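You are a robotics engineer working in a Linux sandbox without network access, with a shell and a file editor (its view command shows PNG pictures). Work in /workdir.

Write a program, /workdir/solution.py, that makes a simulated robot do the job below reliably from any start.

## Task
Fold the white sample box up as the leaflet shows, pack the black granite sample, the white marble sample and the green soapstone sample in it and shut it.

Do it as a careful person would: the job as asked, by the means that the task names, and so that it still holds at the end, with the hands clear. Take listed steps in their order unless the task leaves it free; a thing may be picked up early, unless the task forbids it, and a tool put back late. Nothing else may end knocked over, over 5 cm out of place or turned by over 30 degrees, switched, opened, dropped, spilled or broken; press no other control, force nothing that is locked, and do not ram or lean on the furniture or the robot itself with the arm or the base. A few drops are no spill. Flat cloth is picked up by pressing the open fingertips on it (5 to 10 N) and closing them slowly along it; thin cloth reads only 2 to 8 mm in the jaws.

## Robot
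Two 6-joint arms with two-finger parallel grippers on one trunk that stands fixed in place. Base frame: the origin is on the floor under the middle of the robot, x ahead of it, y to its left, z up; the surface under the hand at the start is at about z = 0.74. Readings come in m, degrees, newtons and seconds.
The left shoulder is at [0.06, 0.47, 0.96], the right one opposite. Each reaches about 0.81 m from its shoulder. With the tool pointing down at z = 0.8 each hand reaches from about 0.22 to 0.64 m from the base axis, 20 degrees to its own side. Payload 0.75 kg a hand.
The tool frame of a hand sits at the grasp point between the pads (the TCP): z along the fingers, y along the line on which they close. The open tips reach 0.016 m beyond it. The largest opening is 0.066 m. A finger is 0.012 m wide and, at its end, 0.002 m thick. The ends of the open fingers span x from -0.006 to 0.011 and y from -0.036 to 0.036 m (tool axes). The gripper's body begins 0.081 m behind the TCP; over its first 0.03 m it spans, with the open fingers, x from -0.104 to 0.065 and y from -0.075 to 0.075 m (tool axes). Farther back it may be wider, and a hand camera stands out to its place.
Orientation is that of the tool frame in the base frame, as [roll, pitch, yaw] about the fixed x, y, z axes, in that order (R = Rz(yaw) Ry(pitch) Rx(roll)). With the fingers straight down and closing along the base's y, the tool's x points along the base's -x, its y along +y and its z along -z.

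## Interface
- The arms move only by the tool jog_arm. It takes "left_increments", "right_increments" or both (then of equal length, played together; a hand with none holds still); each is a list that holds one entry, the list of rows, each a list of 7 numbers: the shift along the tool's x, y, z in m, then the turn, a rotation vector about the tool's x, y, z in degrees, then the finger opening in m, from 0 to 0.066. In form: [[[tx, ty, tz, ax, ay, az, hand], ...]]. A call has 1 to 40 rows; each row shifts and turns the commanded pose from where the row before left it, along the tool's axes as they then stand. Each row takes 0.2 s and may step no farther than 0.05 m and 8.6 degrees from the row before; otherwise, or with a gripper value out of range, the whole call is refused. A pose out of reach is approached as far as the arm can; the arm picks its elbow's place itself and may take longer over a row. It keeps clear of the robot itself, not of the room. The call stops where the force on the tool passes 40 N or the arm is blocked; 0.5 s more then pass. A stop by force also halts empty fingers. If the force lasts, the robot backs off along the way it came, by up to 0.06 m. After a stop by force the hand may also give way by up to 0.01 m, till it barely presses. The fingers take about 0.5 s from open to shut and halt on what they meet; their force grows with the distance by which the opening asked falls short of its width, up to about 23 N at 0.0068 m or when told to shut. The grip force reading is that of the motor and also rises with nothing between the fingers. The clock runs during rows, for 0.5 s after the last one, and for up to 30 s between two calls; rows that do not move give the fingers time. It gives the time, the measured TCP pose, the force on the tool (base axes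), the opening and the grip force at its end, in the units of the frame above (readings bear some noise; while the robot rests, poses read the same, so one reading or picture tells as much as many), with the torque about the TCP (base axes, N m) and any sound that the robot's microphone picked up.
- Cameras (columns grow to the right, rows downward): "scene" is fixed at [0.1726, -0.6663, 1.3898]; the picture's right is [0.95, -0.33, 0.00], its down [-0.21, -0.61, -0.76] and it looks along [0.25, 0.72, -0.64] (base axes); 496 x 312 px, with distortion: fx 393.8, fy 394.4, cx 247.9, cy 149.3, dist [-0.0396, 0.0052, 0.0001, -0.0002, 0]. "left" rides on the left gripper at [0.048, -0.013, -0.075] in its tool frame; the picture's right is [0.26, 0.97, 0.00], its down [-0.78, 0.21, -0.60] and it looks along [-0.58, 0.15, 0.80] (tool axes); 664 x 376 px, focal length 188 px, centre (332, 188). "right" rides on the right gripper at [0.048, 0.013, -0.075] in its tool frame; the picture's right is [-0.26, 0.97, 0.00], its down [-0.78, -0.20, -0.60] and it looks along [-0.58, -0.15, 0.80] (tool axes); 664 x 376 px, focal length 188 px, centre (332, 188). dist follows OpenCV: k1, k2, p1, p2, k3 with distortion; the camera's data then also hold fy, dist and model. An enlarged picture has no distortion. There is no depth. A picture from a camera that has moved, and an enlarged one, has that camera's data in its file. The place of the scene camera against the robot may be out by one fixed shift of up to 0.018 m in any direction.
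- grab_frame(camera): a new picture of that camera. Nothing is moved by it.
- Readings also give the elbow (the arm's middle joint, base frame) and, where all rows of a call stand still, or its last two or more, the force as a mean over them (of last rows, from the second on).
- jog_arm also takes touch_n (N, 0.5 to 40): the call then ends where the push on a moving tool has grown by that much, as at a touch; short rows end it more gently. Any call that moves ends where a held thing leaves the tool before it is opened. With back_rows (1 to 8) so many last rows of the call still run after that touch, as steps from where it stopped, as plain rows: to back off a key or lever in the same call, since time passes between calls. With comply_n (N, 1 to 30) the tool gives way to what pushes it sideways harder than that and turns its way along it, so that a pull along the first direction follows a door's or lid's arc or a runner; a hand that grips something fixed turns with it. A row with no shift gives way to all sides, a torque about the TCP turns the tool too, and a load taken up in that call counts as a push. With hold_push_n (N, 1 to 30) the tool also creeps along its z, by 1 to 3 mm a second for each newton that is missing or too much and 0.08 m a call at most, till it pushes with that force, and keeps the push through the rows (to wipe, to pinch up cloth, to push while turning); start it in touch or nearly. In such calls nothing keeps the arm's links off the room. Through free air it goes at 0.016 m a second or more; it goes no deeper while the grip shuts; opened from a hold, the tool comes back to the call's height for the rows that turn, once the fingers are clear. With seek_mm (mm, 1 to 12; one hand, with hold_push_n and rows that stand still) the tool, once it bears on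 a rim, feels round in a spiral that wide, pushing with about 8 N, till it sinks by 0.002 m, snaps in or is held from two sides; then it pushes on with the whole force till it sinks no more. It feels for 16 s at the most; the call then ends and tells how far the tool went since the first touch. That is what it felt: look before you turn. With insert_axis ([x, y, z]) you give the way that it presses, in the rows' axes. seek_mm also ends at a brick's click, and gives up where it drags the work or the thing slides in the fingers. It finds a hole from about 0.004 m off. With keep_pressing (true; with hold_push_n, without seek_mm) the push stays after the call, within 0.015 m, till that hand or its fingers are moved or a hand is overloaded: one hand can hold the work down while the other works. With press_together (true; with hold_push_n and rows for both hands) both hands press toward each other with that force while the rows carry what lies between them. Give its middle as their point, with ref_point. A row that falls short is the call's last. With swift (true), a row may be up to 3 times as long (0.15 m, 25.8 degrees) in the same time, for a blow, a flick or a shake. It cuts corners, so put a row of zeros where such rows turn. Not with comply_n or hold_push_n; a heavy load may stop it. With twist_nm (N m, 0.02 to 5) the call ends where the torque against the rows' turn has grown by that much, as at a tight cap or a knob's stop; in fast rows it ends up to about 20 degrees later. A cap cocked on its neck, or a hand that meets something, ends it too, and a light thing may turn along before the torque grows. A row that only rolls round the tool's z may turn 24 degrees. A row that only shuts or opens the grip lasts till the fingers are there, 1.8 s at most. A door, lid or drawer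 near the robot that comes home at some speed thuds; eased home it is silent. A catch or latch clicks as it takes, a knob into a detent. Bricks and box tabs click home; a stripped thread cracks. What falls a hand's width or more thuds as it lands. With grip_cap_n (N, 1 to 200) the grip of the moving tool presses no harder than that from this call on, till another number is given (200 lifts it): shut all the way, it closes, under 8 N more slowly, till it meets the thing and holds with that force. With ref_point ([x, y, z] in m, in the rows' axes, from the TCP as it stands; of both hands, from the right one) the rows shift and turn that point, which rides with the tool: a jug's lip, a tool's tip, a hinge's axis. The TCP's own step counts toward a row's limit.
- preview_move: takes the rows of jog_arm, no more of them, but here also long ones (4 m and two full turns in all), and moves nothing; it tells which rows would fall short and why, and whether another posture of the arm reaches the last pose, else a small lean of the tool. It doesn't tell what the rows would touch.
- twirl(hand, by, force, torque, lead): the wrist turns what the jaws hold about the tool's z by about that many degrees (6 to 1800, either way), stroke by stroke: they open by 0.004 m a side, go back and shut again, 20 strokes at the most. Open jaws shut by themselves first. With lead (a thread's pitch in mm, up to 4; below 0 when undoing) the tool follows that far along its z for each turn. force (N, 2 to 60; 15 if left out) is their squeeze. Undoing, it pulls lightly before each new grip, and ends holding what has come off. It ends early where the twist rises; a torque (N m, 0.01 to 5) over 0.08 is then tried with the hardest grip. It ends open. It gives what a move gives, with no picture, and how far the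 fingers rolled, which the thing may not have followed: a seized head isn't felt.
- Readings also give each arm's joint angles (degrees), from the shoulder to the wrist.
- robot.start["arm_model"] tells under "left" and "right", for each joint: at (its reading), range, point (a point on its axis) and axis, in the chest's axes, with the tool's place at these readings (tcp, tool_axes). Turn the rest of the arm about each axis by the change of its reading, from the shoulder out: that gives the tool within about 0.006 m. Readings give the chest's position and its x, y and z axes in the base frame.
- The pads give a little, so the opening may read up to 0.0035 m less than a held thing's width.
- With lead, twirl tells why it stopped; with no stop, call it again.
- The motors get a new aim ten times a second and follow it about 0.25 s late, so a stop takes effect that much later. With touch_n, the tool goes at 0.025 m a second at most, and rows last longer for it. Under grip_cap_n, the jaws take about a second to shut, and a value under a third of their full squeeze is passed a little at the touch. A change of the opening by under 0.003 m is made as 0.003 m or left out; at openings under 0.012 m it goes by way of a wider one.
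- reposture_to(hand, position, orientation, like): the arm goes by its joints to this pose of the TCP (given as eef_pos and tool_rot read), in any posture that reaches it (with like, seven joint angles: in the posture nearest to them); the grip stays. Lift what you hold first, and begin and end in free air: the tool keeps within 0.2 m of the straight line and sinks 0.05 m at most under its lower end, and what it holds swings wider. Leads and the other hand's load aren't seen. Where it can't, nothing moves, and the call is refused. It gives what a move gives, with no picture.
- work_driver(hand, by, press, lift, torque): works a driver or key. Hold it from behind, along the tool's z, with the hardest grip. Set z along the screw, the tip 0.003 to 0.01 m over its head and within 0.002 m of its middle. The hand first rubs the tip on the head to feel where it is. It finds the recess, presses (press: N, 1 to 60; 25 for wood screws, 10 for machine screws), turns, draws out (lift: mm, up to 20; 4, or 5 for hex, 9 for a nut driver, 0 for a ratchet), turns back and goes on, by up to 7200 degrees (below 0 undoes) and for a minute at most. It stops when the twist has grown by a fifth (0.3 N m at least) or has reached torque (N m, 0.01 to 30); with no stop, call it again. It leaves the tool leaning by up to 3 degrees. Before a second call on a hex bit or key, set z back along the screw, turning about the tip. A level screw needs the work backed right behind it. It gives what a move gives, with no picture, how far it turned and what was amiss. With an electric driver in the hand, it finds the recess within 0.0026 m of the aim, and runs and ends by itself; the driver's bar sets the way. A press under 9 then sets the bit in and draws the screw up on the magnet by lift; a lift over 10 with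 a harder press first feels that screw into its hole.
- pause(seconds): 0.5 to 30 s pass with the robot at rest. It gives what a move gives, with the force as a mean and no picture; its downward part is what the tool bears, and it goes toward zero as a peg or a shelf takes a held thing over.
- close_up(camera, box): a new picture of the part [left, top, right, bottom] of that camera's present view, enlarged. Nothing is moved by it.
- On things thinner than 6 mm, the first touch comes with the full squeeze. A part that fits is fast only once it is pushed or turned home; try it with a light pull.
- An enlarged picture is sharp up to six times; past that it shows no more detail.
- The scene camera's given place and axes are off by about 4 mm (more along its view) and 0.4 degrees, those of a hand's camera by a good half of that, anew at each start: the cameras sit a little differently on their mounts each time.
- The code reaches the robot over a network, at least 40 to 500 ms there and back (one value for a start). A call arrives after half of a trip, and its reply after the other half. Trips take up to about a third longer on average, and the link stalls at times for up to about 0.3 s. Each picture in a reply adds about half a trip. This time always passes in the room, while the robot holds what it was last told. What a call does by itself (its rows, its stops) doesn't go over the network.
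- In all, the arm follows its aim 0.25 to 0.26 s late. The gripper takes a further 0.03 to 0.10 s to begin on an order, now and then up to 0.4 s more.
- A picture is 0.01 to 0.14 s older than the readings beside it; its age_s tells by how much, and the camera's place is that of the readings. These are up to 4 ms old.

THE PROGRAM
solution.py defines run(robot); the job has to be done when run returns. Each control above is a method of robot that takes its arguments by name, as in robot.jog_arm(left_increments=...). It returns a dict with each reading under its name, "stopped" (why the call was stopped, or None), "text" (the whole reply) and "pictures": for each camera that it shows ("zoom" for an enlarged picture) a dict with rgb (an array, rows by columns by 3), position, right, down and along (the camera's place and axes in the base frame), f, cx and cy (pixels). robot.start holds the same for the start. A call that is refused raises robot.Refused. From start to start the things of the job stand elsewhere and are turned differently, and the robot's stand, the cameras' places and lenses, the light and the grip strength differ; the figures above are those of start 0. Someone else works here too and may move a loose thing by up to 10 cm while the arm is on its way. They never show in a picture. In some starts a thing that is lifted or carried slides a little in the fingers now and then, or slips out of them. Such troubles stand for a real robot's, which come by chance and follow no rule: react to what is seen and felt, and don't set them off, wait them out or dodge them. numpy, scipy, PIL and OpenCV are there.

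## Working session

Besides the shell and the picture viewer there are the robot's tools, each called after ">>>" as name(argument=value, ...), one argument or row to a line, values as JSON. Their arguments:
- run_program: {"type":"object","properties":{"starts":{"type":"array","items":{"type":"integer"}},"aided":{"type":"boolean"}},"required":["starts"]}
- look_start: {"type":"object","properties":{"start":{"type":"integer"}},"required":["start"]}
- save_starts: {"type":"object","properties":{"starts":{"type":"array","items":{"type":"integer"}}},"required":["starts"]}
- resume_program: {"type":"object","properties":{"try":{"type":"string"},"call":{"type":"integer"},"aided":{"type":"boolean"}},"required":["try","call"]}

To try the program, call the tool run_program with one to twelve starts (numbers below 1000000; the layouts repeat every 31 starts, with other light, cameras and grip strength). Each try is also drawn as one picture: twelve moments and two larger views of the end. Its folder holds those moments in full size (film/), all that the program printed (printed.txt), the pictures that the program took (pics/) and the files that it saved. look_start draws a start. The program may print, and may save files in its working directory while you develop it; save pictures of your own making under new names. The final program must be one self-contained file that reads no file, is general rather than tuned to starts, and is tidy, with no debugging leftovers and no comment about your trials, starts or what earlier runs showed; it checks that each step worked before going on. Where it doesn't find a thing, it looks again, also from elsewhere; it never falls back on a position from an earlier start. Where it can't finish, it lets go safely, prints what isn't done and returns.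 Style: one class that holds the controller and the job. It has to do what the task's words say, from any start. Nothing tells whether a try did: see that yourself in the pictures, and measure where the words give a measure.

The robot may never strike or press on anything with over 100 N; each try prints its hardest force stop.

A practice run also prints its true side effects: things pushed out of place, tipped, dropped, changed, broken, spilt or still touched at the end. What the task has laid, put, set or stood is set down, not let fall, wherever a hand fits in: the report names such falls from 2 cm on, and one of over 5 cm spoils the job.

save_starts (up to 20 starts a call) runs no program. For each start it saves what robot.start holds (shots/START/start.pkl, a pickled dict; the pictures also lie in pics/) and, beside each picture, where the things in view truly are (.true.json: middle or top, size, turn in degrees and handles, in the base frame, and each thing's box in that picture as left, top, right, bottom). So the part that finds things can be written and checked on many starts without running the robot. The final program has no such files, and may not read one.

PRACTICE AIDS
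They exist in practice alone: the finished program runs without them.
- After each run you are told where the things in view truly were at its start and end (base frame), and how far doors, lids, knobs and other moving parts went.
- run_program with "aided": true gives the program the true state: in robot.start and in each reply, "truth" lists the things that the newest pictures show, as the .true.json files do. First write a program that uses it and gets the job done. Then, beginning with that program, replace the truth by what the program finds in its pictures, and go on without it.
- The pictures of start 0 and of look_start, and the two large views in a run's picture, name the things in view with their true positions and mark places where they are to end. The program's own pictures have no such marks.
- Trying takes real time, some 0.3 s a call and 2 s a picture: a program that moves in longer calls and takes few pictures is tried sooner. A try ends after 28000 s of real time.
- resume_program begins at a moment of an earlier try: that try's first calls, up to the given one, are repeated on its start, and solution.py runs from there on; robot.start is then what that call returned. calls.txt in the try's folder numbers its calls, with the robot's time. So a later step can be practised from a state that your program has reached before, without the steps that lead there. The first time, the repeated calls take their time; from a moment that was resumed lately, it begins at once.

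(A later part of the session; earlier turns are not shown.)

```bash
cd /workdir && cat src/00_head.py src/40_fold.py
```

```text
"""Folds a roll-end mailer box from its flat blank, packs three stone samples in it and shuts it."""

import collections
import contextlib
import itertools

import cv2
import numpy as np
from scipy.ndimage import uniform_filter
from scipy.spatial import ConvexHull
from scipy.spatial.transform import Rotation

MM = 0.001
DEG = np.pi / 180
TABLE = 0.74
CARD = 3 * MM
STONE = np.array([75, 50, 18]) * MM
STONE_WEIGHT = 1.8
STONES = {"black": "black granite sample", "white": "white marble sample", "green": "green soapstone sample"}
LEAFLET, LEAFLET_SLOPE = np.array([0.42, 0.297]), 63 * DEG
HANDS = ("left", "right")
OTHER = {"left": "right", "right": "left"}
EX, EY, EZ = np.eye(3)
DOWN = np.diag([-1.0, 1.0, -1.0])

# The arms: links, joint stiffness (N m / rad) and the half width of each joint's friction band.
MIRROR = {"left": -1.0, "right": 1.0}
UPPER_ARM, UPPER_ARM_BEND, FOREARM, WRIST_TO_TCP = 0.30585, 11.23 * DEG, 0.3, 0.1998
JOINTS = [0, 1, 3, 4, 5, 6]
STIFFNESS = np.array([72.0, 280.0, 230.0, 52.0, 52.0, 22.0])
FRICTION_BAND = np.array([0.3, 0.7, 0.45, 0.2, 0.15, 0.3]) * DEG
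OPEN = 0.066
TIP = np.array([4.5, 0.0, 16.0]) * MM
MOUNT = {"left": ([47.7, -12.65, -75.0], [-31.16, -24.0, 72.44]),
         "right": ([47.7, 12.65, -75.0], [-25.68, -33.39, 100.79])}

# The shape of a hand in its tool frame, in mm: blocks by their corners, and a finger by its
# half width and its thickness at several distances from its end. The robot's own body is a slab.
HAND_BLOCKS = (((-20, -75, -106), (30, 75, -76)), ((30, -34, -95), (65, 34, -69)),
               ((-106, -22, -145), (-20, 22, -97)), ((-32, -36, -220), (36, 36, -100)))
FINGER = ((0, 5, 2), (20, 12, 10), (40, 19, 19), (58, 28, 25), (74, 30, 25))
BODY_FRONT, BODY_TOP = 0.185, 0.87

# The blank in mm, lying flat: x along the box, y toward the lid. R is the side at +x, L the side at -x.
# Each panel: parent, a point of its crease, the crease's axis, its outline and which edges of that are not cut.
PANELS = {
    "base": (None, (0, 0), (1, 0), [(-111.5, -71.5), (111.5, -71.5), (111.5, 71.5), (-111.5, 71.5)], (0, 1, 2, 3)),
    "front": ("base", (0, -71.5), (-1, 0),
              [(-111.5, -71.5), (111.5, -71.5), (113, -76), (113, -116.5), (-113, -116.5), (-113, -76)], (0, 3)),
    "top": ("front", (0, -116.5), (-1, 0),
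            [(-108.6, -116.5), (108.6, -116.5), (108.6, -123.4), (-108.6, -123.4)], (0, 2)),
    "inner": ("top", (0, -123.4), (-1, 0),
              [(-108.6, -123.4), (108.6, -123.4), (106, -166.5), (79, -166.5), (77, -169.5), (46, -169.5),
               (44, -166.5), (-44, -166.5), (-46, -169.5), (-77, -169.5), (-79, -166.5), (-106, -166.5)], (0,)),
    "back": ("base", (0, 71.5), (1, 0), [(-111.5, 71.5), (111.5, 71.5), (111.5, 116.6), (-111.5, 116.6)], (0, 2)),
    "lid": ("back", (0, 116.6), (1, 0),
            [(-107.3, 116.6), (107.3, 116.6), (107.3, 249.8), (-107.3, 249.8)], (0, 1, 2, 3)),
    "flap": ("lid", (0, 249.8), (1, 0), [(-102.3, 249.8), (102.3, 249.8), (90.8, 286.3), (-90.8, 286.3)], (0,)),
}
for _end, _s in (("R", 1), ("L", -1)):
    for _name, _parent, _pivot, _axis, _outline, _uncut in (
            ("side", "base", (111.5, 0), (0, -_s),
             [(111.5, 68.2), (111.5, -68.2), (156.6, -68.2), (156.6, 68.2)], (0, 1, 3)),
            ("front ear", "side" + _end, (135, -68.2), (-1, 0),
             [(114.9, -68.2), (154.8, -68.2), (154.8, -105.5), (144.8, -126), (114.9, -126)], (0,)),
            ("back ear", "side" + _end, (135, 68.2), (1, 0),
             [(114.9, 68.2), (154.8, 68.2), (154.8, 100.5), (145, 119.5), (114.9, 119.5)], (0,)),
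            ("wing", "lid", (107.3, 183), (0, -_s),
             [(107.3, 242.7), (107.3, 122.5), (114.5, 124), (120.3, 128), (127, 135), (135, 147), (143.7, 163),
              (143.7, 228)], (0,))):
        PANELS[_name + _end] = (_parent, (_s * _pivot[0], _pivot[1]), _axis,
                                [(_s * x, y) for x, y in _outline], _uncut)
NAMES = list(PANELS)
SIDES, WINGS = ("sideL", "sideR"), ("wingL", "wingR")
FRONT_EARS, BACK_EARS = ("front earR", "front earL"), ("back earL", "back earR")
WIDTH = {name: width * MM for name, width in (("sideR", 45.1), ("sideL", 45.1), ("front", 45.0), ("inner", 43.1),
                                              ("wingR", 36.4), ("wingL", 36.4), ("flap", 36.5))}
ALONG = {"sideR": (0, 25, -25, 50, -50), "sideL": (0, 25, -25, 50, -50), "inner": (0, 22, -22, 92, -92),
         "wingR": (12, 32, -8), "wingL": (-12, -32, 8), "flap": (0, 35, -35, 70, -70)}
KIND = {name: name.rstrip("LR") for name in NAMES}
FOLD_RANGE = {"side": (0, 125), "front ear": (-80, 150), "back ear": (-80, 150), "front": (0, 95), "top": (0, 100),
              "inner": (0, 115), "back": (0, 95), "lid": (0, 105), "wing": (0, 130), "flap": (0, 130)}
LOCKED = {"front": 89.5, "top": 82, "inner": 97, **dict.fromkeys(SIDES + FRONT_EARS, 89.5)}
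TUCKED, SPRUNG = dict(front=89.5), dict(front=50, top=52, inner=52)
PINCH_PUSH, PINCH_BIAS, PINCH_GRIP = 23.0, 6.0, 15.0
OVERBEND = {"side": 169, "wing": 174, "flap": 135, "front ear": 150, "back ear": 178}
HOOK_DEPTH, HOOK_PUSH = 11 * MM, 5.0

# Strokes: the force that holds the card down, the roll and opening of a hooking hand, and a clearance that is ample.
HOLD_DOWN, HOOK_ROLL, HOOK_GAP, AMPLE = 22.0, -6.0, 0.045, 8 * MM
TUCK_ROLL = 4.0
DRAG_LEAD = np.array([15 * MM, 15 * MM, 6 * DEG])
LID_AJAR, LID_LEVER = 67.0, 62 * MM
BERTHS, CARRY = (-62, 0, 62), 70 * MM
MOST_TRIES = 5

# Where the estimated quantities lie in the state vector.
ARM_AT = {"left": 0, "right": 15}     # six joint offsets, camera shift, camera turn, shift of the stand
SHAKE_AT, BOX_AT, FOLD_AT = 30, 36, 39
STATE_SIZE = FOLD_AT + len(NAMES)

Route = collections.namedtuple("Route", "cost length room stops poses")


class Trouble(Exception):
    """A step cannot be done as things stand."""


class Upset(Trouble):
    """A stroke went wrong, but may be tried again after a new look."""


def turn(vector):
    """The rotation matrix of a rotation vector."""
    return cv2.Rodrigues(np.array(vector, float))[0]


def turn_vector(matrix):
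    return Rotation.from_matrix(matrix).as_rotvec()


def frame(axes=np.eye(3), origin=(0, 0, 0)):
    pose = np.eye(4)
    pose[:3, :3], pose[:3, 3] = axes, origin
    return pose


def raised(poses, height):
    poses = np.array(poses)
    poses[..., 2, 3] += height
    return poses


def carry(pose, points):
    """Points given in a frame, in that frame's parent."""
    return np.asarray(points) @ pose[:3, :3].T + pose[:3, 3]


def unit(vector):
    return np.asarray(vector, float) / (np.linalg.norm(vector, axis=-1, keepdims=True) + 1e-12)


def between(a, b, share):
    """The pose a share of the way from a to b."""
    return frame(a[:3, :3] @ turn(share * turn_vector(a[:3, :3].T @ b[:3, :3])),
                 a[:3, 3] + share * (b[:3, 3] - a[:3, 3]))


def cuboid(low, high):
    return np.array(list(itertools.product(*zip(low, high))), float)


def thinned(points, size):
    """One of the points in each cell of a grid."""
    return points[np.unique(np.round(points / size), axis=0, return_index=True)[1]]


def flat_frame(x, y, yaw, z=TABLE):
    return frame(turn(EZ * yaw), (x, y, z))


def climb(score, start, steps, halvings):
    """A pattern search for the nearest summit of a function: its place and its height."""
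    best, top = np.array(start, float), score(start)
    for scale in 0.5 ** np.arange(halvings + 1):
        moved = True
        while moved:
            moved = False
            for step in scale * np.vstack([np.diag(steps), -np.diag(steps)]):
                value = score(best + step)
                if value > top:
                    best, top, moved = best + step, value, True
    return best, top


def sample(image, pixels, border=cv2.BORDER_REPLICATE):
    return cv2.remap(image, pixels[..., 0].astype("f4"), pixels[..., 1].astype("f4"), cv2.INTER_LINEAR,
                     borderMode=border)


class Job:
    """The controller of both arms, the estimate of the box, and the steps of the job."""

    def __init__(self, robot):
        self.robot = robot
        start = robot.start
        self.shoulder = {h: np.array(start["arm_model"][h]["point"][1]) + start["chest position"] for h in HANDS}
        self.limits = np.array(start["arm_model"]["left"]["range"])[JOINTS] * DEG
        self.state = np.zeros(STATE_SIZE)
        arm = [1.5 * DEG] * 6 + [3 * MM] * 3 + [0.3 * DEG] * 3 + [1 * MM] * 3
        self.cov = np.diag(np.square(2 * arm + [0] * (STATE_SIZE - SHAKE_AT)))
        self.joints, self.reply, self.clicks = {}, None, 0
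        self.note(start)
        self.command = {h: self.read_pose(start, h) for h in HANDS}
        self.gap = {h: OPEN for h in HANDS}
        self.heading = {h: np.zeros(6) for h in HANDS}
        self.goal = {h: self.joints[h].copy() for h in HANDS}
        self.load = {h: np.zeros(6) for h in HANDS}
        self.band = {h: np.c_[np.zeros(6), FRICTION_BAND] for h in HANDS}
        self.band_cov = {h: np.array([np.diag([(0.4 * DEG) ** 2, (0.4 * w) ** 2]) for w in FRICTION_BAND])
                         for h in HANDS}
        self.seen_at = {h: self.joints[h].copy() for h in HANDS}
        self.edges, self.skin, self.corners = self.model_edges(), self.model_skin(), self.model_corners()
        corners = self.hand_corners(OPEN)
        corners = corners[corners[:, 2] < -0.02]
        self.hull = corners[ConvexHull(corners).vertices]
        self.wood = {h: self.wood_tint(start["pictures"][h]) for h in HANDS}
        self.blind = {h: self.finger_mask(self.prepare(h, start["pictures"][h])) for h in HANDS}
        self.leaflet, self.stones, self.packed = None, {}, {}
        self.holding, self.first_x, self.cramped = None, None, []
        self.dice, self.whim = np.random.default_rng(0), 0.0


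    # ---------------------------------------------------------------- strokes: one hand folds, the other holds

    def crease(self, name, folds=None):
        """A frame in a panel, on its crease: x toward the free edge, z off the inner face."""
        _, pivot, axis = PANELS[name][:3]
        axis = np.r_[axis, 0.0]
        return self.panel_poses(folds)[name] @ frame(np.c_[np.cross(EZ, axis), -axis, EZ],
                                                     np.r_[np.array(pivot) * MM, CARD / 2])

    def reach(self, hand, ways):
        """The room that the arm's joints and the fixed things leave for each of many ways."""
        q, room = self.readings_for(hand, ways)
        room = 0.2 * (room.min(-1) - 2 * DEG) - (np.abs(np.diff(q, axis=-2)).max((-2, -1)) > 90 * DEG)
        alive = room > -8 * MM
        room[alive] = np.minimum(room[alive], self.open_room(ways[alive]).min(-1))
        return room

    def among_card(self, room, stroke, far=()):
        """Lowers the room of each of a stroke's ways to what the card, the stones and some far points leave."""
        for k, (poses, gap, folds) in enumerate(zip(np.swapaxes(stroke["ways"], 0, 1), stroke["gaps"], stroke["folds"])):
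            self.narrow(room, poses, gap, self.card_points(folds, stroke["touched"]), 2.5 * MM)
            self.narrow(room, poses, gap, self.card_points(folds), 2.5 * MM, 0.07)
            self.narrow(room, poses, gap, far if k < stroke.get("held", 0) else (), 15 * MM)
        return room

    def rate(self, hand, stroke):
        """The clearance of each of a stroke's ways for this hand."""
        return self.among_card(self.reach(hand, stroke["ways"]), stroke, self.others(hand) if stroke.get("held") else ())

    def prospects(self, stroke, shifts, also_here=False):
        """How well a stroke could be made after each of many shifts of the blank: from 0 (not at all) to 1."""
        stones, self.stones = self.stones, {name: self.stones[name] for name in self.packed}
        clear = self.among_card(np.minimum(self.table_room(stroke["ways"]).min(1), AMPLE), stroke)
        self.stones = stones
        keep = np.flatnonzero(clear > 0)
        keep = keep[np.argsort(stroke["cost"][keep] - clear[keep])[:400]]
        ways = stroke["ways"][keep][:, np.linspace(stroke.get("fixed", 0), len(stroke["gaps"]) - 1, 5).round().astype(int)]
        ways, cost, worth = ways.astype("f4"), stroke["cost"][keep] - stroke["cost"].min(), np.zeros(len(shifts))
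        for hand in stroke.get("hands", HANDS):
            most = clear[keep]
            if "fixed" in stroke or also_here:
                most = np.minimum(most, self.reach(hand, stroke["ways"][keep, :stroke.get("fixed")]))
            for part in np.array_split(np.arange(len(shifts)), 1 + len(shifts) // 40):
                room = np.minimum(self.reach(hand, shifts[part, None, None].astype("f4") @ ways), most)
                value = (room > 0) * np.clip(0.6 + (room - 0.5 * cost) / (2.5 * AMPLE), 0.3, 1)
                worth[part] = np.maximum(worth[part], value.max(1, initial=0))
        return worth

    def supposing(self, folds, build, *arguments):
        """A stroke as it would be with some folds at other angles."""
        state = self.state.copy()
        self.state[[FOLD_AT + NAMES.index(name) for name in folds]] = np.array(list(folds.values())) * DEG
        stroke, self.state = build(*arguments), state
        return dict(stroke, folds=[{**folds, **own} for own in stroke["folds"]])

    def station(self, strokes, needed=1):
        """Slides the box to where so many of the first of these strokes, and most of the others, are easy."""
        here = self.state[BOX_AT:BOX_AT + 3]
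        facing = np.pi * np.round(here[2] / np.pi)
        grid = np.stack(np.meshgrid(np.arange(0.32, 0.49, 0.02), np.arange(-0.05, 0.21, 0.05),
                                    facing + np.arange(-35, 36, 7) * DEG, indexing="ij"), -1)
        places = np.vstack([grid.reshape(-1, 3), here])
        shifts = np.array([frame(turn(EZ * yaw), (x, y, TABLE)) for x, y, yaw in places]) @ np.linalg.inv(self.box())
        poses = self.panel_poses()
        card = np.vstack([carry(poses[name], self.skin[name][::2]) for name in NAMES])
        card = card @ shifts[:, :3, :3].transpose(0, 2, 1) + shifts[:, None, :3, 3]
        grips = [self.prospects(self.clamp_stroke(name), shifts, True) for name in self.handles()]
        carried = np.max(grips + [np.zeros(len(shifts))], 0) > 0.5
        merit = np.where(carried, -0.2, -1.2) - np.linalg.norm((places - here) * (1, 1, 0.25), axis=1) * np.where(carried, 1, 8)
        merit[-1] = 0
        for place in self.cramped:
            merit -= 9 * (np.abs(places - place) < (0.025, 0.04, 8 * DEG)).all(1)
        merit -= 9 * (self.leaflet_distance(card).min(1) < 15 * MM) + 9 * (places[:, 0] < min(self.first_x, 0.38) - 0.01)
        for name in self.stones.keys() - self.packed.keys():
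            apart = (np.abs(carry(np.linalg.inv(self.stones[name]), card)[..., :2]) - STONE[:2] / 2).max(2).min(1)
            merit -= 0.5 * np.clip(1 - apart / 0.03, 0, 2)
        for k, stroke in enumerate(strokes):
            worth = self.prospects(stroke, shifts)
            spread = uniform_filter(worth[:-1].reshape(grid.shape[:-1]), (3, 1, 3), mode="nearest").ravel()
< truncated lines 293-574 >
... angle in schedule[-1].items()}],
                    touched=(name,), out=out, tags=tags)

    def edge_height(self, name, folds=None):
        return carry(self.crease(name, folds), (WIDTH[name], 0, -CARD / 2))[2] - TABLE

    @staticmethod
    def sweep(first, last, step=15):
        return np.linspace(first, last, 2 + int(abs(last - first) / step))

    @staticmethod
    def holds_for(name):
        """Where one hand may hold the card down while the other folds this panel."""
        end = 1 if name[-1] == "R" else -1
        if name == "inner":
            return [(x, y) for x in (0, 40, -40) for y in (-5, 20)]
        if name == "flap":
            return [(x, y) for x in (0, 40, -40, 70, -70) for y in (135, 165, 195)]
        return [(end * x, y) for x in (10, -25) for y in ((-40, 0, 40) if "side" in name else (135, 165, 200))]

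    def lift_stroke(self, name):
        """The stroke that folds a panel whose edge is off the table."""
        now = {panel: self.fold(panel) for panel in (name, "front", "top")}
        if name == "inner":
            bent = now["top"] + now["inner"]
            keys = [(angle, bent + (max(bent, 24) - bent) * min(1, (angle - now["front"]) / 20))
                    for angle in np.linspace(now["front"], 96, 8)]
            schedule = [dict(front=angle, top=bent / 2, inner=bent / 2) for angle, bent in keys]
            return self.hook_stroke(name, schedule, (0, 22, -22))
        schedule = [{name: angle} for angle in self.sweep(now[name], OVERBEND[KIND[name]])]
        for folds in schedule if "side" in name else ():
            folds.update(dict.fromkeys(("front ear" + name[-1], "back ear" + name[-1]),
                                       np.interp(folds[name], (138, 160), (0, -78))))
        return self.hook_stroke(name, schedule, ALONG[name])

    def hook(self, name):
        """Folds a panel by its raised edge, well past the angle at which it is to rest."""
        hand, poses, stroke = self.set_up(lambda: self.lift_stroke(name))
        at = TIP + EY * np.sign(poses[0, :3, 1] @ stroke["out"]) * HOOK_GAP / 2
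        rest = {"side": {name: 83, "front ear" + name[-1]: -30, "back ear" + name[-1]: -30},
                "inner": dict(front=45), "wing": {name: 93}, "flap": {name: 57}}[KIND[name]]
        with self.stroke_by(hand, rest):
            self.move(hand, poses[1], 0.01, free=True)
            self.move(hand, poses[[2, 3, 3]], 0.004, push=np.outer([0, 0.5, 1], -HOOK_PUSH * stroke["out"]), at=at)
            self.sweep_through(hand, poses[4:-1], stroke["pushes"][1:], 0.005, stroke["gaps"][4:-1], at)
            self.move(hand, poses[-1], 0.012)

    def clamp_stroke(self, name, hand=None):
        """The open fingers come down astride a wall; a given hand keeps toward the lid, out of the other's way."""
        flat, lean_out = self.crease(name, {name: 0.0}), 25 * np.cos(self.fold(name) * DEG)
        points = (np.array([(lean_out, 0, 65), (lean_out, 0, 35), (0, 0, 7)]) - 3.3 * EX * (name == "front")) * MM
        tags = np.array(list(itertools.product((0, 20, -20, 40, -40), range(-45, 46, 9), (1, -1), (-1,) if hand else (0, 5))))
        ways = np.array([self.straddle(flat, points + along * MM * EY, np.full(3, roll), lean, flip, np.zeros(3))
                         for along, lean, flip, roll in tags])
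        local = np.linalg.inv(self.box()) @ ways[:, -1]
        cost = (8 * np.abs(local[:, 1, 2] + 0.45) * (name != "front") + np.abs(tags) @ (0.04, 0.03, 0, 0.4)) * MM
        keep = (hand is None) | (local[:, 1, 2] < -0.25) & (local[:, 1, 3] > -5 * MM)
        return dict(ways=ways[keep], cost=cost[keep], gaps=[0.036 if self.packed else 0.06] * 3, folds=[{}] * 3, tags=tags[keep],
                    hands=[hand] if hand else HANDS, touched=(name, "top", "inner") if name == "front" else (name,))

    def clamp(self, name, hand=None):
        """Squeezes a side upright and holds the box down by it."""
        hand, poses, _ = self.set_up(lambda: self.clamp_stroke(name, hand))
        self.move(hand, poses[1:], 0.012, free=True)
        self.move(hand, [poses[-1]] * 6, gap=np.linspace(0.05, 0, 6))
        hold = raised(poses[-1], -4 * MM)
        self.move(hand, [hold] * 2, push=np.outer([0.5, 1], -HOLD_DOWN * EZ))
        self.holding = hand, hold

    def tuck_stroke(self, hand):
        """One finger of an open hand rolls the inner wall over and down, while the other comes down behind the front wall.

        If the inner wall has been bent over before, the other finger leads and pushes the front wall upright.
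        """
        flat, (front, top, inner) = self.crease("front", dict(front=0.0)), map(self.fold, ("front", "top", "inner"))
        keys = [(front, top, inner, 27, 2), (90, top, inner, 27, 5), (91, max(top, 30), max(inner, 28), 28, 9),
                (91, 58, 30, 30, 9), (90, 82, 38, 33, 8), (89, 96, 52, 38, 6)]
        schedule = [dict(zip(("front", "top", "inner"), key)) for key in keys]
        panels = [np.linalg.inv(flat) @ self.crease("inner", folds) for folds in schedule]
        tips = [carry(panel, (key[3] * MM, 0, -CARD / 2)) for panel, key in zip(panels, keys)]
        pushes = [key[4] * flat[:3, :3] @ panel[:3, 2] for panel, key in zip(panels, keys)]
        rolls, gaps = np.array([-20] * 6 + [-15, -6, TUCK_ROLL]), np.array([44] * 5 + [48, 48, 40, 36]) * MM
        run_up = max(carry(panels[0], (WIDTH["inner"], 0, 0))[0] - tips[0][0], 0) + 10 * MM
        if top + inner > 50:
            rolls[:5], gaps, run_up = (-35, -35, -35, -32, -25), np.array([46, 46, 46, 44, 40, 36, 35, 28, 29]) * MM, 0.04
            for k, angle in enumerate(np.linspace(front, 91, 3)):
                schedule[k]["front"], roll = angle, rolls[k + 2] * DEG
                wall = np.linalg.inv(flat) @ self.crease("front", schedule[k])
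                tips[k] = carry(wall, (36 * MM, 0, -CARD / 2)) - (gaps[k + 2] + 2 * MM) * turn(EY * -roll)[:, 0]
                pushes[k] = (2 + 2 * k) * flat[:3, :3] @ wall[:3, 2]
            pushes[3:] = [0.5 * push - 4 * flat[:3, 0] for push in pushes[3:]]
        start = tips[0] + run_up * EX
        tips = np.array([start + 0.035 * EZ, start, *tips, (-25 * MM, 0, 4 * MM)])
        held = carry(np.linalg.inv(flat), self.holding[1][:3, 3])[1] if self.holding else 0
        ways, cost, tags = [], [], []
        for along, lean, flip in itertools.product((0, 20, -20), range(-36, 37, 9), (1, -1)):
            axes = flat[:3, :3] @ Rotation.from_rotvec(np.outer(-rolls * DEG, EY)).as_matrix()
            axes = axes @ turn(EX * lean * DEG) @ np.c_[flip * EY, flip * EX, -EZ]
            corner = TIP + EX * 4.5 * MM * np.clip(-axes[0, 2, 0] * 8, -1, 1) - np.outer(flip * (gaps / 2 + 2 * MM), EY)
            ways.append(self.poses_at(carry(flat, tips + along * MM * EY), axes, corner))
            cost.append(0.1 * abs(lean) * MM + 0.05 * abs(along * MM - 0.35 * held))
            tags.append((along, lean, flip))
        return dict(ways=np.array(ways), cost=np.array(cost), gaps=gaps, pushes=pushes + [2 * flat[:3, 0] - 4 * EZ], tags=tags,
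                    folds=schedule[:1] * 2 + schedule + schedule[-1:], touched=("front", "top", "inner"),
                    hands=[hand], held=len(gaps))

    def tuck(self):
        """Rolls the inner wall over the front ears and squeezes it against the front wall."""
        holder = self.lid_hand()
        near, far = sorted(SIDES, key=lambda name: self.crease(name)[0, 3])
        self.station([self.tuck_stroke(OTHER[holder]), self.clamp_stroke(near, holder), self.clamp_stroke(far)], 2)
        self.clamp(far)
        self.let_go()
        self.expect(far, 82, 3)
        self.clamp(near, holder)
        self.expect(near, 90, 2)
        hand, poses, stroke = self.set_up(lambda: self.tuck_stroke(OTHER[holder]))
        self.move(hand, poses[1], 0.012, stroke["gaps"][1], free=True)
        with self.stroke_by(hand, SPRUNG) as outcomes:
            self.sweep_through(hand, poses[2:], stroke["pushes"], 0.007, stroke["gaps"][2:])
            if self.squeeze(hand, poses[-1]):
                outcomes.insert(0, TUCKED)
            self.let_go()

    def squeeze(self, hand, astride):
        """Squeezes the double wall shut and draws its inner layer down, so that the tabs find their slots.

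        Tells whether the wall is shut. The inner finger then backs away low down, so as not to lift the tabs again.
        """
        def nudge(pose, gap, up, out=0):
            with contextlib.suppress(Upset):
                self.move(hand, [pose] * 2, 0.003, gap, self.box()[:3, :3] @ (0, -out, up))

        _, y, z = carry(np.linalg.inv(self.box()) @ astride, TIP) / MM
        middle = self.shifted(astride, 0, -67.5 - y, 7.5 - z)
        nudge(between(astride, middle, 0.3), 0.028, 0)
        middle = raised(middle, np.clip(TABLE + 7.5 * MM - carry(self.tool(hand), TIP)[2], -3 * MM, 1 * MM))
        for share, gap in ((0.6, 0.02), (0.85, 0.012), (1, 0)):
            nudge(between(astride, middle, share), gap, 2)
        for up, out in [(2, 0), (7, 0)] + 4 * [(0, 6), (9, 0), (0, -4)]:
            if self.opening(hand) > 9.5 * MM:
                nudge(middle, 0, up, out)
        low, done = raised(middle, -2 * MM), 6 * MM < self.opening(hand) < 11 * MM
        if done:
            for name, angle in dict(LOCKED, top=75, inner=103).items():
                self.expect(name, angle, 2)
            for force in (8, 15, 22, 27):
                if self.clicks < 2 and self.force(hand)[2] < 24:
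                    nudge(low, 0, -force)
        nudge(low, 0, -4)
        self.move(hand, [self.shifted(low, 0, y, 1) for y in (4, 12, 20)], 0.01, gap=[0.02, 0.045, OPEN])
        self.move(hand, self.shifted(low, 0, 20, 90), 0.015)
        return done

    def lid_hand(self):
        """The hand on the side toward which the lid lies."""
        return "left" if self.box()[1, 1] > 0 else "right"

    def press_stroke(self, x):
        """The shut fingers come down on the crest of the front wall."""
        low = self.poses_at(self.spot(x, -67, 48), self.attitudes(36, 12))
        cost = 8 * MM * (1 + low[:, 2, 2]) + 3 * MM * np.abs(low[:, :3, 1] @ self.box()[:3, 1])
        return dict(ways=np.stack([raised(low, 0.03), low], 1), cost=cost, gaps=[0.0] * 2, folds=[{}] * 2,
                    touched=("front", "top", "inner"), tags=low[:, :3, 2] @ self.box()[:3, :3] * 10)

    def reseat(self):
        """Takes the double wall anew, for when its tabs have come to stand beside their slots."""
        hand, poses, _ = self.set_up(lambda: self.clamp_stroke("front"))
        with self.stroke_by(hand, TUCKED, SPRUNG):
            self.move(hand, poses[1:], 0.012, free=True)
            self.squeeze(hand, poses[2])

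    def press_tabs(self, x):
        """Presses on the front wall, harder and harder, until both its tabs have clicked into their slots."""
        hand, poses, _ = self.set_up(lambda: self.press_stroke(x))
        with self.stroke_by(hand, TUCKED, SPRUNG):
            for force in (8, 16, 24, 30):
                if self.clicks < 2:
                    self.move(hand, [poses[1]] * 2, 0.005, push=-force * EZ)
            self.move(hand, poses[::-1], 0.01)

    def touch(self, name, folds, point, axes):
        """Poses in which the shut fingers touch a panel's outer face with their tips by a point of its crease's frame.

        Also returns where on the panel they touch, in that frame.
        """
        rim = np.array([(4.5 + sx * np.interp(back, *np.array(FINGER).T[[0, 1]]),
                         sy * np.interp(back, *np.array(FINGER).T[[0, 2]]), 16 - back)
                        for back in range(0, 57, 2) for sx in (1, -1) for sy in (1, -1)]) * MM
        panel = self.crease(name, folds)
        poses = self.poses_at(carry(panel, np.insert(point, 2, -CARD / 2, -1)), axes)
        rim = rim @ axes.transpose(0, 2, 1) + poses[:, None, :3, 3]
        local = carry(np.linalg.inv(self.panel_poses(folds)[name]), rim)
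        depth = np.where(self.outside_by(name, local[..., :2]) < 0, local[..., 2], -1)
        poses[:, :3, 3] -= depth.max(1).clip(0)[:, None] * panel[:3, 2]
        return poses, carry(np.linalg.inv(panel), rim[np.arange(len(rim)), depth.argmax(1)])

    def poke_stroke(self, name, schedule, points, axes):
        """A stroke in which the shut fingers push a panel through a schedule of folds."""
        ways = [self.touch(name, folds, point, axes)[0] for folds, point in zip(schedule, points)]
        pushes = [self.crease(name, folds)[:3, 2] for folds in schedule]
        first, last = ways[0].copy(), ways[-1].copy()
        first[:, :3, 3] -= 6 * MM * pushes[0]
        last[:, :3, 3] -= 14 * MM * pushes[-1]
        ways = np.stack([raised(first, 0.04), first, *ways, last, raised(last, 0.05)], 1)
        return dict(ways=ways, gaps=[0.0] * ways.shape[1], pushes=pushes, touched=(name,),
                    folds=schedule[:1] * 2 + schedule + schedule[-1:] * 2, tags=(axes[:, :, 2] @ self.box()[:3, :3] * 10))

    def ear_stroke(self, name):
        """The tips push an ear round, at first low down and far out, where that tips its side the least."""
        end, wall, side = (1 if name[-1] == "R" else -1), (1 if name.startswith("back") else -1), "side" + name[-1]
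        rest, axes = self.fold(side), self.attitudes(60, 12)
        first = min(self.fold(name), -42) if self.fold(name) < 0 else self.fold(name) - 8
        angles = self.sweep(first, OVERBEND[KIND[name]], 24)
        yielding = (rest,) * 4 if self.fold("top") > 60 else (86, 84, rest, rest - 8)
        schedule = [{name: first}] + [{name: angle, side: np.interp(angle, (0, 45, 90, 150), yielding)} for angle in angles]
        points = [(np.interp(angle, (45, 90), (44, 38)) - 3 * wall, end * wall * np.interp(angle, (30, 75), (11, 5)))
                  for angle in np.r_[first, angles]]
        stroke = self.poke_stroke(name, schedule, np.array(points) * MM, axes)
        contact = self.touch(name, {name: 15, side: 86}, np.array(points[0]) * MM, axes)[1]
        tipping = (23.5 * MM - end * wall * contact[:, 1]) / contact[:, 0]
        stroke["tags"] = np.c_[stroke["tags"], 10 * tipping]
        stroke["pushes"] = stroke["pushes"] * np.interp(np.r_[first, angles], (140, 178), (1, 5))[:, None]
        return dict(stroke, cost=20 * MM * tipping.clip(0.3) + 6 * MM * (1 + axes[:, 2, 2]),
                    holds=[(end * x, wall * y) for x in (0, -35) for y in (-30, 0)])

    def poke(self, name):
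        """Folds an ear in, well past the angle at which it is to rest."""
        hand, poses, stroke = self.set_up(lambda: self.ear_stroke(name))
        side = "side" + name[-1]
        with self.stroke_by(hand, {side: self.fold(side) - (15 if name in BACK_EARS else 5), name: 92 if name in BACK_EARS else 80}):
            self.move(hand, poses[1], 0.012, free=True)
            self.sweep_through(hand, poses[2:-2], stroke["pushes"], 0.008)
            self.move(hand, poses[-2:], 0.012)
```

```bash
cd /workdir && cat tools/sum.sh tools/w.sh; sed -n 80,362p src/40_fold.py
```

```text
#!/bin/bash
# sum.sh RUN_START [from] [to]: tasks, stops, failed looks and fixes
r=$1; d=/workdir/runs/$(printf %03d ${r%_*})_start${r#*_}
awk -v a=${2:-0} -v b=${3:-99999} '$1+0>0{n=$1+0; t=$2} n>=a&&n<=b{ if($1=="=="){printf "%s %s %s\n",n,t,$0} else if($1=="seen"){split($2,p,"/"); if(p[1]<0.72*p[2]||$0~/: -?([89]|[0-9][0-9]+)[,}]/)print} else if($1=="station"){ s=$0; gsub(/[][]/," ",s); split(s,q," "); if(q[2]!=q[5])print} else if($0~/!!|FIX|END|stone err/)print}' $d/log.txt | sed -E "s/^([0-9]+) t[0-9]+ [a-zA-Z_<>]+:[0-9]+ /\1 /; s/ \(the readings.*//; s/stopped in row [0-9]+ \(([a-z]+) hand\): the/\1/; s/on the tool passed its limit //; s/  */ /g; s/'//g" | cut -c1-170 | awk '/ == /{sub(/ == (fold )?the /," "); printf "%s%s;", (p?" ":""), $0; p=1; next} {if(p)print ""; p=0; print} END{if(p)print ""}'
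#!/bin/bash
# w.sh RUN_START from to [regex]: compact call lines
r=$1; d=/workdir/runs/$(printf %03d ${r%_*})_start${r#*_}
awk -v a=$2 -v b=$3 '$1+0>0{n=$1+0} n>=a&&n<=b' $d/log.txt | grep -E "${4:-^[0-9]}" | grep -vE "^MARK|worth|^[0-9]+ t[0-9]+ *$" | sed -E "s/^([0-9]+) t[0-9]+ [a-zA-Z_<>]+:[0-9]+ /\1 /; s/ \(the readings.*//; s/; the commanded.*//; s/front ear/fe/g; s/back ear/be/g; s/stopped in row//; s/False False//; s/  */ /g; s/'//g" | cut -c1-${W:-150}
            spread = uniform_filter(worth[:-1].reshape(grid.shape[:-1]), (3, 1, 3), mode="nearest").ravel()
            merit += np.r_[(worth[:-1] + 2 * spread) / 3, worth[-1]] - 5 * (worth == 0) * (k < needed)
            log("   worth here %.2f, best %.2f" % (worth[-1], worth.max()))
        best = merit.argmax()
        log("  station", here / (MM, MM, DEG), places[best] / (MM, MM, DEG), "%.2f %.2f" % (merit[-1], merit[best]))
        if merit[best] < -4:
            raise Trouble("there is no place on the table where the hands can work on the box")
        if best < len(places) - 1 and carried[best]:
            self.slide(self.handles()[np.argmax([grip[best] for grip in grips])], places[best])
        elif best < len(places) - 1:
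            self.drag(places[best])

    def handles(self):
        """The walls by which the box can be taken."""
        return [name for name in ("sideL", "sideR") if self.fold(name) > 55] + ["front"] * bool(self.fold("front") > 80)

    def slide(self, name, place):
        """Takes the box by a wall and slides it to a new place."""
        there = frame(turn(EZ * place[2]), (*place[:2], TABLE))

        def build():
            stroke, here = self.clamp_stroke(name), self.box()
            low = np.linalg.inv(here) @ stroke["ways"][:, -1]
            onward = [between(here, there, share) @ low for share in (0.25, 0.5, 0.75, 1)]
            return dict(stroke, ways=np.concatenate([stroke["ways"], np.stack(onward + [raised(onward[-1], 0.06)], 1)], 1))

        self.let_go()
        hand, poses, stroke = self.set_up(build, settled=True)
        if self.room(OTHER[hand], self.tool(OTHER[hand])[None], OPEN, (), self.card_points_at(there), reach=False)[0] < 0.03:
            self.park(OTHER[hand])
        self.move(hand, poses[1:3], 0.012, free=True)
        self.move(hand, [poses[2]] * 4, gap=np.linspace(0.7 * stroke["gaps"][0], 0, 4))
        self.move(hand, poses[3:7], 0.012)
        self.set_gap(hand, 0.8 * stroke["gaps"][0])
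        self.move(hand, poses[7], 0.015)
        self.state[BOX_AT:BOX_AT + 3] = place
        self.take_contents_along()
        self.doubt_box(4 * MM, 2 * DEG)
        self.survey(hand, {name: max(self.fold(name), 85)}, moved=True)

    def card_points_at(self, there):
        """Points on the standing panels, as the box is now and on its way to another place."""
        here = self.box()
        return np.vstack([carry(between(here, there, share) @ np.linalg.inv(here), self.card_points()[::3]) for share in (0, 0.5, 1)])

    def choose(self, stroke):
        """The best hand and way for a stroke, the pose in which the other hand holds the card down, and the clearance."""
        ranked = []
        for hand in stroke.get("hands", HANDS):
            room = self.rate(hand, stroke)
            merit = np.minimum(room, AMPLE) - stroke["cost"] - 0.02 * (room < 0) - self.whim * self.dice.random(len(room))
            merit -= 0.3 * MM * np.abs(self.readings_for(hand, stroke["ways"][:, 0])[0][:, 5] - self.goal[hand][5])
            ranked += [(merit[k], room[k], hand, k) for k in np.argsort(-merit)[:20:4]]
        ranked.sort(reverse=True)
        if not stroke.get("holds") or ranked[0][1] < -8 * MM:
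            return ranked[0][2], ranked[0][3], None, ranked[0][1]
        axes = self.attitudes(48, 12)
        poses = np.concatenate([self.poses_at(self.spot(*(point + (3,))[:3]), axes) for point in stroke["holds"]])
        under = ("front", "top", "inner") * (len(stroke["holds"][0]) > 2)
        near = thinned(np.vstack([self.card_points(folds, under) for folds in stroke["folds"]]), 5 * MM)
        options, best = {}, None
        for merit, room, hand, k in ranked:
            if best is not None and merit + AMPLE < best[0] + 1.5 * MM:
                break
            holder = OTHER[hand]
            if holder not in options:
                holds = poses if self.holding is None or self.holding[0] != holder else np.r_[[self.holding[1]], poses]
                cost = 4 * MM * (1 + holds[:, 2, 2]) + self.whim * self.dice.random(len(holds))
                cost += 0.4 * MM * np.abs(self.readings_for(holder, holds)[0][:, 5] - self.goal[holder][5])
                cost[:len(holds) - len(poses)] = -2 * MM
                free = self.room(holder, holds, 0.0, near)
                keep = np.argsort(cost - np.minimum(free, AMPLE))[:max(1, (free > -2 * MM).sum())]
                options[holder] = holds[keep], cost[keep], free[keep]
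            holds, cost, free = options[holder]
            swept = np.vstack([self.arm_points(hand, pose, gap) for pose, gap in zip(stroke["ways"][k], stroke["gaps"])])
            swept = thinned(swept, 12 * MM)
            for part in np.array_split(np.arange(len(holds)), 1 + len(holds) // 150):
                clear = np.minimum(free[part], self.room(holder, holds[part], 0.0, (), swept, reach=False))
                total = merit + np.minimum(clear, AMPLE) - cost[part] - 0.02 * (clear < 0)
                if best is None or total.max() > best[0]:
                    best = total.max(), hand, k, holds[part][total.argmax()], min(room, clear[total.argmax()])
                if clear.max() >= min(AMPLE, free[part].min()):
                    break
        return best[1:]

    def drag(self, place):
        """Draws the flat blank toward a new place, with one hand pressing on its base and one on its lid."""
        self.let_go()
        x, y, yaw = place + np.clip((place - self.state[BOX_AT:BOX_AT + 3]) / 2, -DRAG_LEAD, DRAG_LEAD)
        here, there = self.box(), frame(turn(EZ * yaw), (x, y, TABLE))
        axes, near, paths, swept = self.attitudes(48, 12), self.card_points(), {}, ()
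        lid_hand = "left" if here[1, 1] > 0 else "right"
        for hand, point in ((OTHER[lid_hand], (0, -25, 3)), (lid_hand, (0, 185, 3))):
            ways = np.stack([between(here, there, share) @ np.linalg.inv(here) @ self.poses_at(self.spot(*point), axes)
                             for share in np.linspace(0, 1, 4)], 1)
            room = np.min([self.room(hand, ways[:, 0], 0.0, near, swept)] + [self.room(hand, ways[:, k], 0.0) for k in (1, 2, 3)], 0)
            q = self.readings_for(hand, ways)[0]
            cost = 4 * MM * (1 + ways[:, 0, 2, 2]) + 0.4 * MM * np.abs(q[:, 0, 5] - self.goal[hand][5])
            k = np.argmax(np.minimum(room, AMPLE) - cost - (np.ptp(q[..., 5], axis=1) > np.pi))
            if room[k] < 0:
                raise Trouble("the hands cannot reach to slide the blank")
            paths[hand], swept = ways[k], self.arm_points(hand, ways[k, 0], 0.0)
        for hand, path in paths.items():
            self.make_way(hand, raised(path[0], 15 * MM), 0.0)
            self.travel(hand, raised(path[0], 15 * MM), 0.0)
        pushes = {hand: 4 * unit(path[-1, :3, 3] - path[0, :3, 3]) - 14 * EZ for hand, path in paths.items()}
        self.move_both({h: [raised(p[0], 2 * MM), p[0]] for h, p in paths.items()}, 0.005,
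                       pushes=dict.fromkeys(HANDS, [0 * EZ, -14 * EZ]))
        length = max(np.linalg.norm(path[-1, :3, 3] - path[0, :3, 3]) for path in paths.values())
        shares = np.linspace(0, 1, 3 + int(length / 0.008))[1:]
        self.move_both({h: [between(here, there, share) @ np.linalg.inv(here) @ p[0] for share in shares]
                        for h, p in paths.items()}, 1.0, pushes=pushes)
        self.move_both({h: [p[-1], raised(p[-1], 0.04)] for h, p in paths.items()}, 0.012)
        self.state[BOX_AT:BOX_AT + 3] = x, y, yaw
        self.doubt_box(30 * MM, 10 * DEG)
        self.survey(OTHER[lid_hand], moved=True)

    def let_go(self):
        """Lifts the hand that holds the card down."""
        if self.holding is not None:
            (hand, pose), self.holding = self.holding, None
            if self.grips(hand):
                self.move(hand, [raised(pose, 3 * MM)] * 2)
                self.set_gap(hand, 0.05)
            self.move(hand, [pose, raised(pose, 0.06)], 0.015)

    def park(self, hand):
        """Takes a hand out of the way, to its own side."""
        if self.holding is not None and self.holding[0] == hand:
            self.let_go()
        self.travel(hand, frame(DOWN, (0.33, -0.33 * MIRROR[hand], 0.97)), insist=False)

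    def make_way(self, hand, pose, gap):
        """Parks the other hand if it is where this one has to go."""
        poses = np.reshape([pose, raised(pose, 0.06)], (-1, 4, 4))
        if self.room(hand, poses, gap, (), self.others(hand), reach=False).min() < 0:
            self.park(OTHER[hand])

    def set_up(self, build, settled=False, stone=None):
        """Places both hands for a stroke and looks from there. Returns the hand, its poses and the stroke.

        settled forbids to move the box for it; stone is one that the look has to show where it is thought to be.
        """
        doubts = 0
        for _ in range(8):
            stroke = build()
            hand, k, hold, room = self.choose(stroke)
            log("  choose", hand, stroke["tags"][k], "room %.1f" % (room / MM), hold is not None and carry(np.linalg.inv(self.box()) @ hold, TIP) / MM, hold is not None and self.box()[:3, :3].T @ hold[:3, 2] * 10)
            least = -(2 + min(len(self.cramped), 3) + 3 * settled) * MM
            if room < least:
                self.cramped.append(self.state[BOX_AT:BOX_AT + 3].copy())
                if settled or "held" in stroke:
                    break
                self.station([stroke])
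                continue
            holder, first, gap = OTHER[hand], stroke["ways"][k, 0], stroke["gaps"][0]
            if hold is None and "held" not in stroke:
                self.let_go()
                self.make_way(hand, stroke["ways"][k], gap)
            elif hold is not None and not (self.holding and np.allclose(hold, self.holding[1])):
                self.let_go()
                self.make_way(holder, raised(hold, 15 * MM), 0.0)
                self.travel(holder, raised(hold, 15 * MM), 0.0)
                self.move(holder, [raised(hold, 2 * MM), hold], 0.005, push=[0 * EZ, -HOLD_DOWN * EZ])
                self.holding = holder, hold
            self.travel(hand, first, gap, "held" not in stroke)
            if hold is not None and self.holding is None:
                continue
            self.doubt_box(2 * MM, 0.6 * DEG)
            view = self.take(hand)
            amiss = self.confirm(view)
            if (amiss is None or {*amiss} & {*stroke["touched"]}) and "held" not in stroke and doubts < 1 + (amiss is None):
                doubts += 1
                self.let_go()
                self.survey(hand, moved=amiss is None)
            elif stone and not self.spot_stone(view, stone, 0.03):
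                self.find_stone(stone)
            else:
                stroke = build()
                if self.rate(hand, dict(stroke, ways=stroke["ways"][k:k + 1]))[0] > least - 3 * MM:
                    return hand, stroke["ways"][k], stroke
        raise Upset("the hands have no room to work on the box")

    @staticmethod
    def straddle(flat, points, rolls, leans, flip, offsets):
        """Poses of a hand that closes across a crease, with the lowest corner of one fingertip at these points.

        The hand rolls over the parent panel and leans along the crease (degrees); offsets lead outward from the
        middle of the hand to that fingertip.
        """
        rolls, leans = np.broadcast_arrays(rolls, leans)
        axes = Rotation.from_euler("xy", np.c_[leans, -rolls], degrees=True).as_matrix() @ np.c_[flip * EY, flip * EX, -EZ]
        corner = TIP + np.outer(4.5 * MM * np.clip(-axes[:, 2, 0] * 8, -1, 1), EX) + np.outer(flip * offsets, EY)
        return flat @ Job.poses_at(np.array(points), axes, corner)

    def pinch_stroke(self, name):
        """One fingertip stands on the parent panel, the other presses on the free edge, and the hand rolls over."""
        flat, width = self.crease(name, {name: 0.0}), WIDTH[name]
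        inside = OPEN - 4.5 * MM - width
        rolls = np.r_[-4.2, -4.2, -2.8, 1, 5, 10, 15, 21, 27, [33] * (name == "inner")]
        lever = inside * np.sin(rolls * DEG)
        gaps = inside * np.cos(rolls * DEG) + np.sqrt(width ** 2 - lever ** 2)
        angles = np.maximum(rolls + np.arcsin(lever / width) / DEG, 0)
        gaps[:3] = OPEN
        ways, cost, tags = [], [], []
        for along, lean, flip, upright in itertools.product(ALONG[name], range(-40, 41, 8), (1, -1), (0, 0.5)):
            points = np.tile([-inside, along * MM, CARD / 2], (len(rolls), 1))
            points[0, 2] += 0.025
            way = self.straddle(flat, points, rolls, lean * (1 - upright * rolls.clip(0) / rolls[-1]), flip, -gaps / 2)
            ways.append(np.r_[way, [raised(way[-1], 0.03)]])
            cost.append((0.08 * abs(lean) + 0.02 * abs(along - ALONG[name][0]) + 3 * upright) * MM)
            tags.append((along, lean, flip, upright))
        return dict(ways=np.array(ways), cost=np.array(cost), gaps=np.r_[gaps, OPEN], touched=(name,), tags=tags,
                    folds=[{name: angle} for angle in np.r_[angles, angles[-1] / 2]], out=flat[:3, 0], holds=self.holds_for(name))

    def pinch(self, name):
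        """Gives a flat panel its first bend, so that its edge stays off the table."""
        hand, poses, stroke = self.set_up(lambda: self.pinch_stroke(name))
        across, force = EY * np.sign(poses[0, :3, 1] @ stroke["out"]) * OPEN, PINCH_PUSH

        def press(path, step, share, gap=None, ramp=1.0):
            nonlocal force
            self.move(hand, path, step, gap, np.outer(ramp, -force * EZ - PINCH_BIAS * stroke["out"]),
                      at=TIP - (share - 0.5) * across)
            short = np.clip(PINCH_PUSH + 2 - self.force(hand)[2], -4, 10)
            force = min(force + 0.8 * short, 36)
            log("     roll %.1f grip %.1f force %.0f" % (np.arcsin(unit(across) @ self.tool(hand)[2, :3]) / DEG, self.reply[hand + "_grip_force"], force))
            return short

        self.move(hand, raised(poses[1], 6 * MM), 0.01, free=True)
        self.settle(hand, raised(poses[1], 6 * MM), 1.5 * MM)
        held = False
        with contextlib.suppress(Upset):
            if abs(press(poses[[1, 1, 1, 2]], 0.004, 0.65, ramp=[0.3, 0.7, 1, 1])) > 3:
                press(poses[[2, 2]], 0.004, 0.65)
            self.set_gap(hand, OPEN - 14 * MM, grip_cap_n=PINCH_GRIP)
            for part, step in ((poses[3:5], 0.0007), (poses[5:7], 0.0007), (poses[7:-1], 0.0009)):
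                if self.grips(hand):
                    press(part, step, 0.95, self.opening(hand) - 10 * MM)
            held = self.grips(hand)
        reached = self.true_chain(hand, self.goal[hand])[0]
        with contextlib.suppress(Upset):
            self.move(hand, [reached] * 3 + [raised(reached, 3 * MM)], 0.01, [self.opening(hand) - 3 * MM] * 2 + [OPEN] * 2,
                      np.outer([0.5, 0.2, 0, 0], -force * EZ * self.load[hand].any()))
        self.move(hand, raised(reached, 0.03), 0.012, OPEN, grip_cap_n=200)
        bent = dict(top=3, inner=7) if name == "inner" else {name: 14}
        if held and self.holding and self.load[OTHER[hand]].any():
            for panel, angle in bent.items():
                self.expect(panel, angle, 4)
        else:
            self.let_go()
            self.survey(hand, bent)

    def hook_stroke(self, name, schedule, alongs):
        """A stroke in which the inner face of an open finger takes a panel's free edge through a schedule of folds."""
        flat = self.crease(name, dict.fromkeys(NAMES, 0.0))
        out, side = flat[:3, 0], flat[:3, 1]
        first = np.clip(self.edge_height(name, schedule[0]) - 1 * MM, 3 * MM, HOOK_DEPTH)
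        tips, pushes, rises = [], [], []
        for folds in schedule:
            panel = self.crease(name, folds)
            axial, normal = panel[:3, 0], panel[:3, 2]
            rise = (np.arctan2(axial[2], axial @ out) / DEG + 90) % 360 - 90
            down = axial if rise > 90 + HOOK_ROLL else turn(side * -HOOK_ROLL * DEG) @ EZ
            tips.append(carry(panel, (WIDTH[name], 0, -CARD / 2)) - np.interp(rise, (45, 80), (first, HOOK_DEPTH)) * down)
            share = np.interp(rise, (45, 65), (1, 0))
            push = np.interp(rise, (45, 65, 120, 165), (5, 3, 3, 15) if name in SIDES else (5, 3, 2, 11))
            inward = np.interp(rise, (140, 172), (0, 7 if name in SIDES else 0))
            pushes.append(normal * push - share * HOOK_PUSH * unit(axial + out) - inward * out)
            rises.append(rise)
        start = tips[0] + 6 * MM * out
        tips = np.array([start + 0.035 * EZ, start + 4 * MM * EZ, start - 2 * MM * out, *tips,
                         tips[-1] + max(0.03, TABLE + 0.075 - tips[-1][2]) * EZ - 8 * MM * normal])
        rises = np.array(rises[:1] * 3 + rises + rises[-1:])
        gaps = np.interp(rises, (60, 125, 170), (HOOK_GAP, 0.032, 0.02))
        ways, cost, tags = [], [], []
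        for along, lean, flip, late in itertools.product(alongs, range(-45, 46, 9), (1, -1), (0, -15, 15)):
            rolls = HOOK_ROLL + late * np.clip((rises - 90) / 30, 0, 1)
            ways.append(self.straddle(flat, carry(np.linalg.inv(flat), tips) + along * MM * EY, rolls, lean, flip, gaps / 2))
            cost.append((0.06 * abs(lean) + 0.02 * abs(along - alongs[0]) + 0.05 * abs(late)) * MM)
            tags.append((along, lean, flip, late))
        return dict(ways=np.array(ways), cost=np.array(cost), gaps=gaps, pushes=pushes, holds=self.holds_for(name),
                    folds=schedule[:1] * 3 + schedule + [{key: 0.55 * angle for key, angle in schedule[-1].items()}],
```

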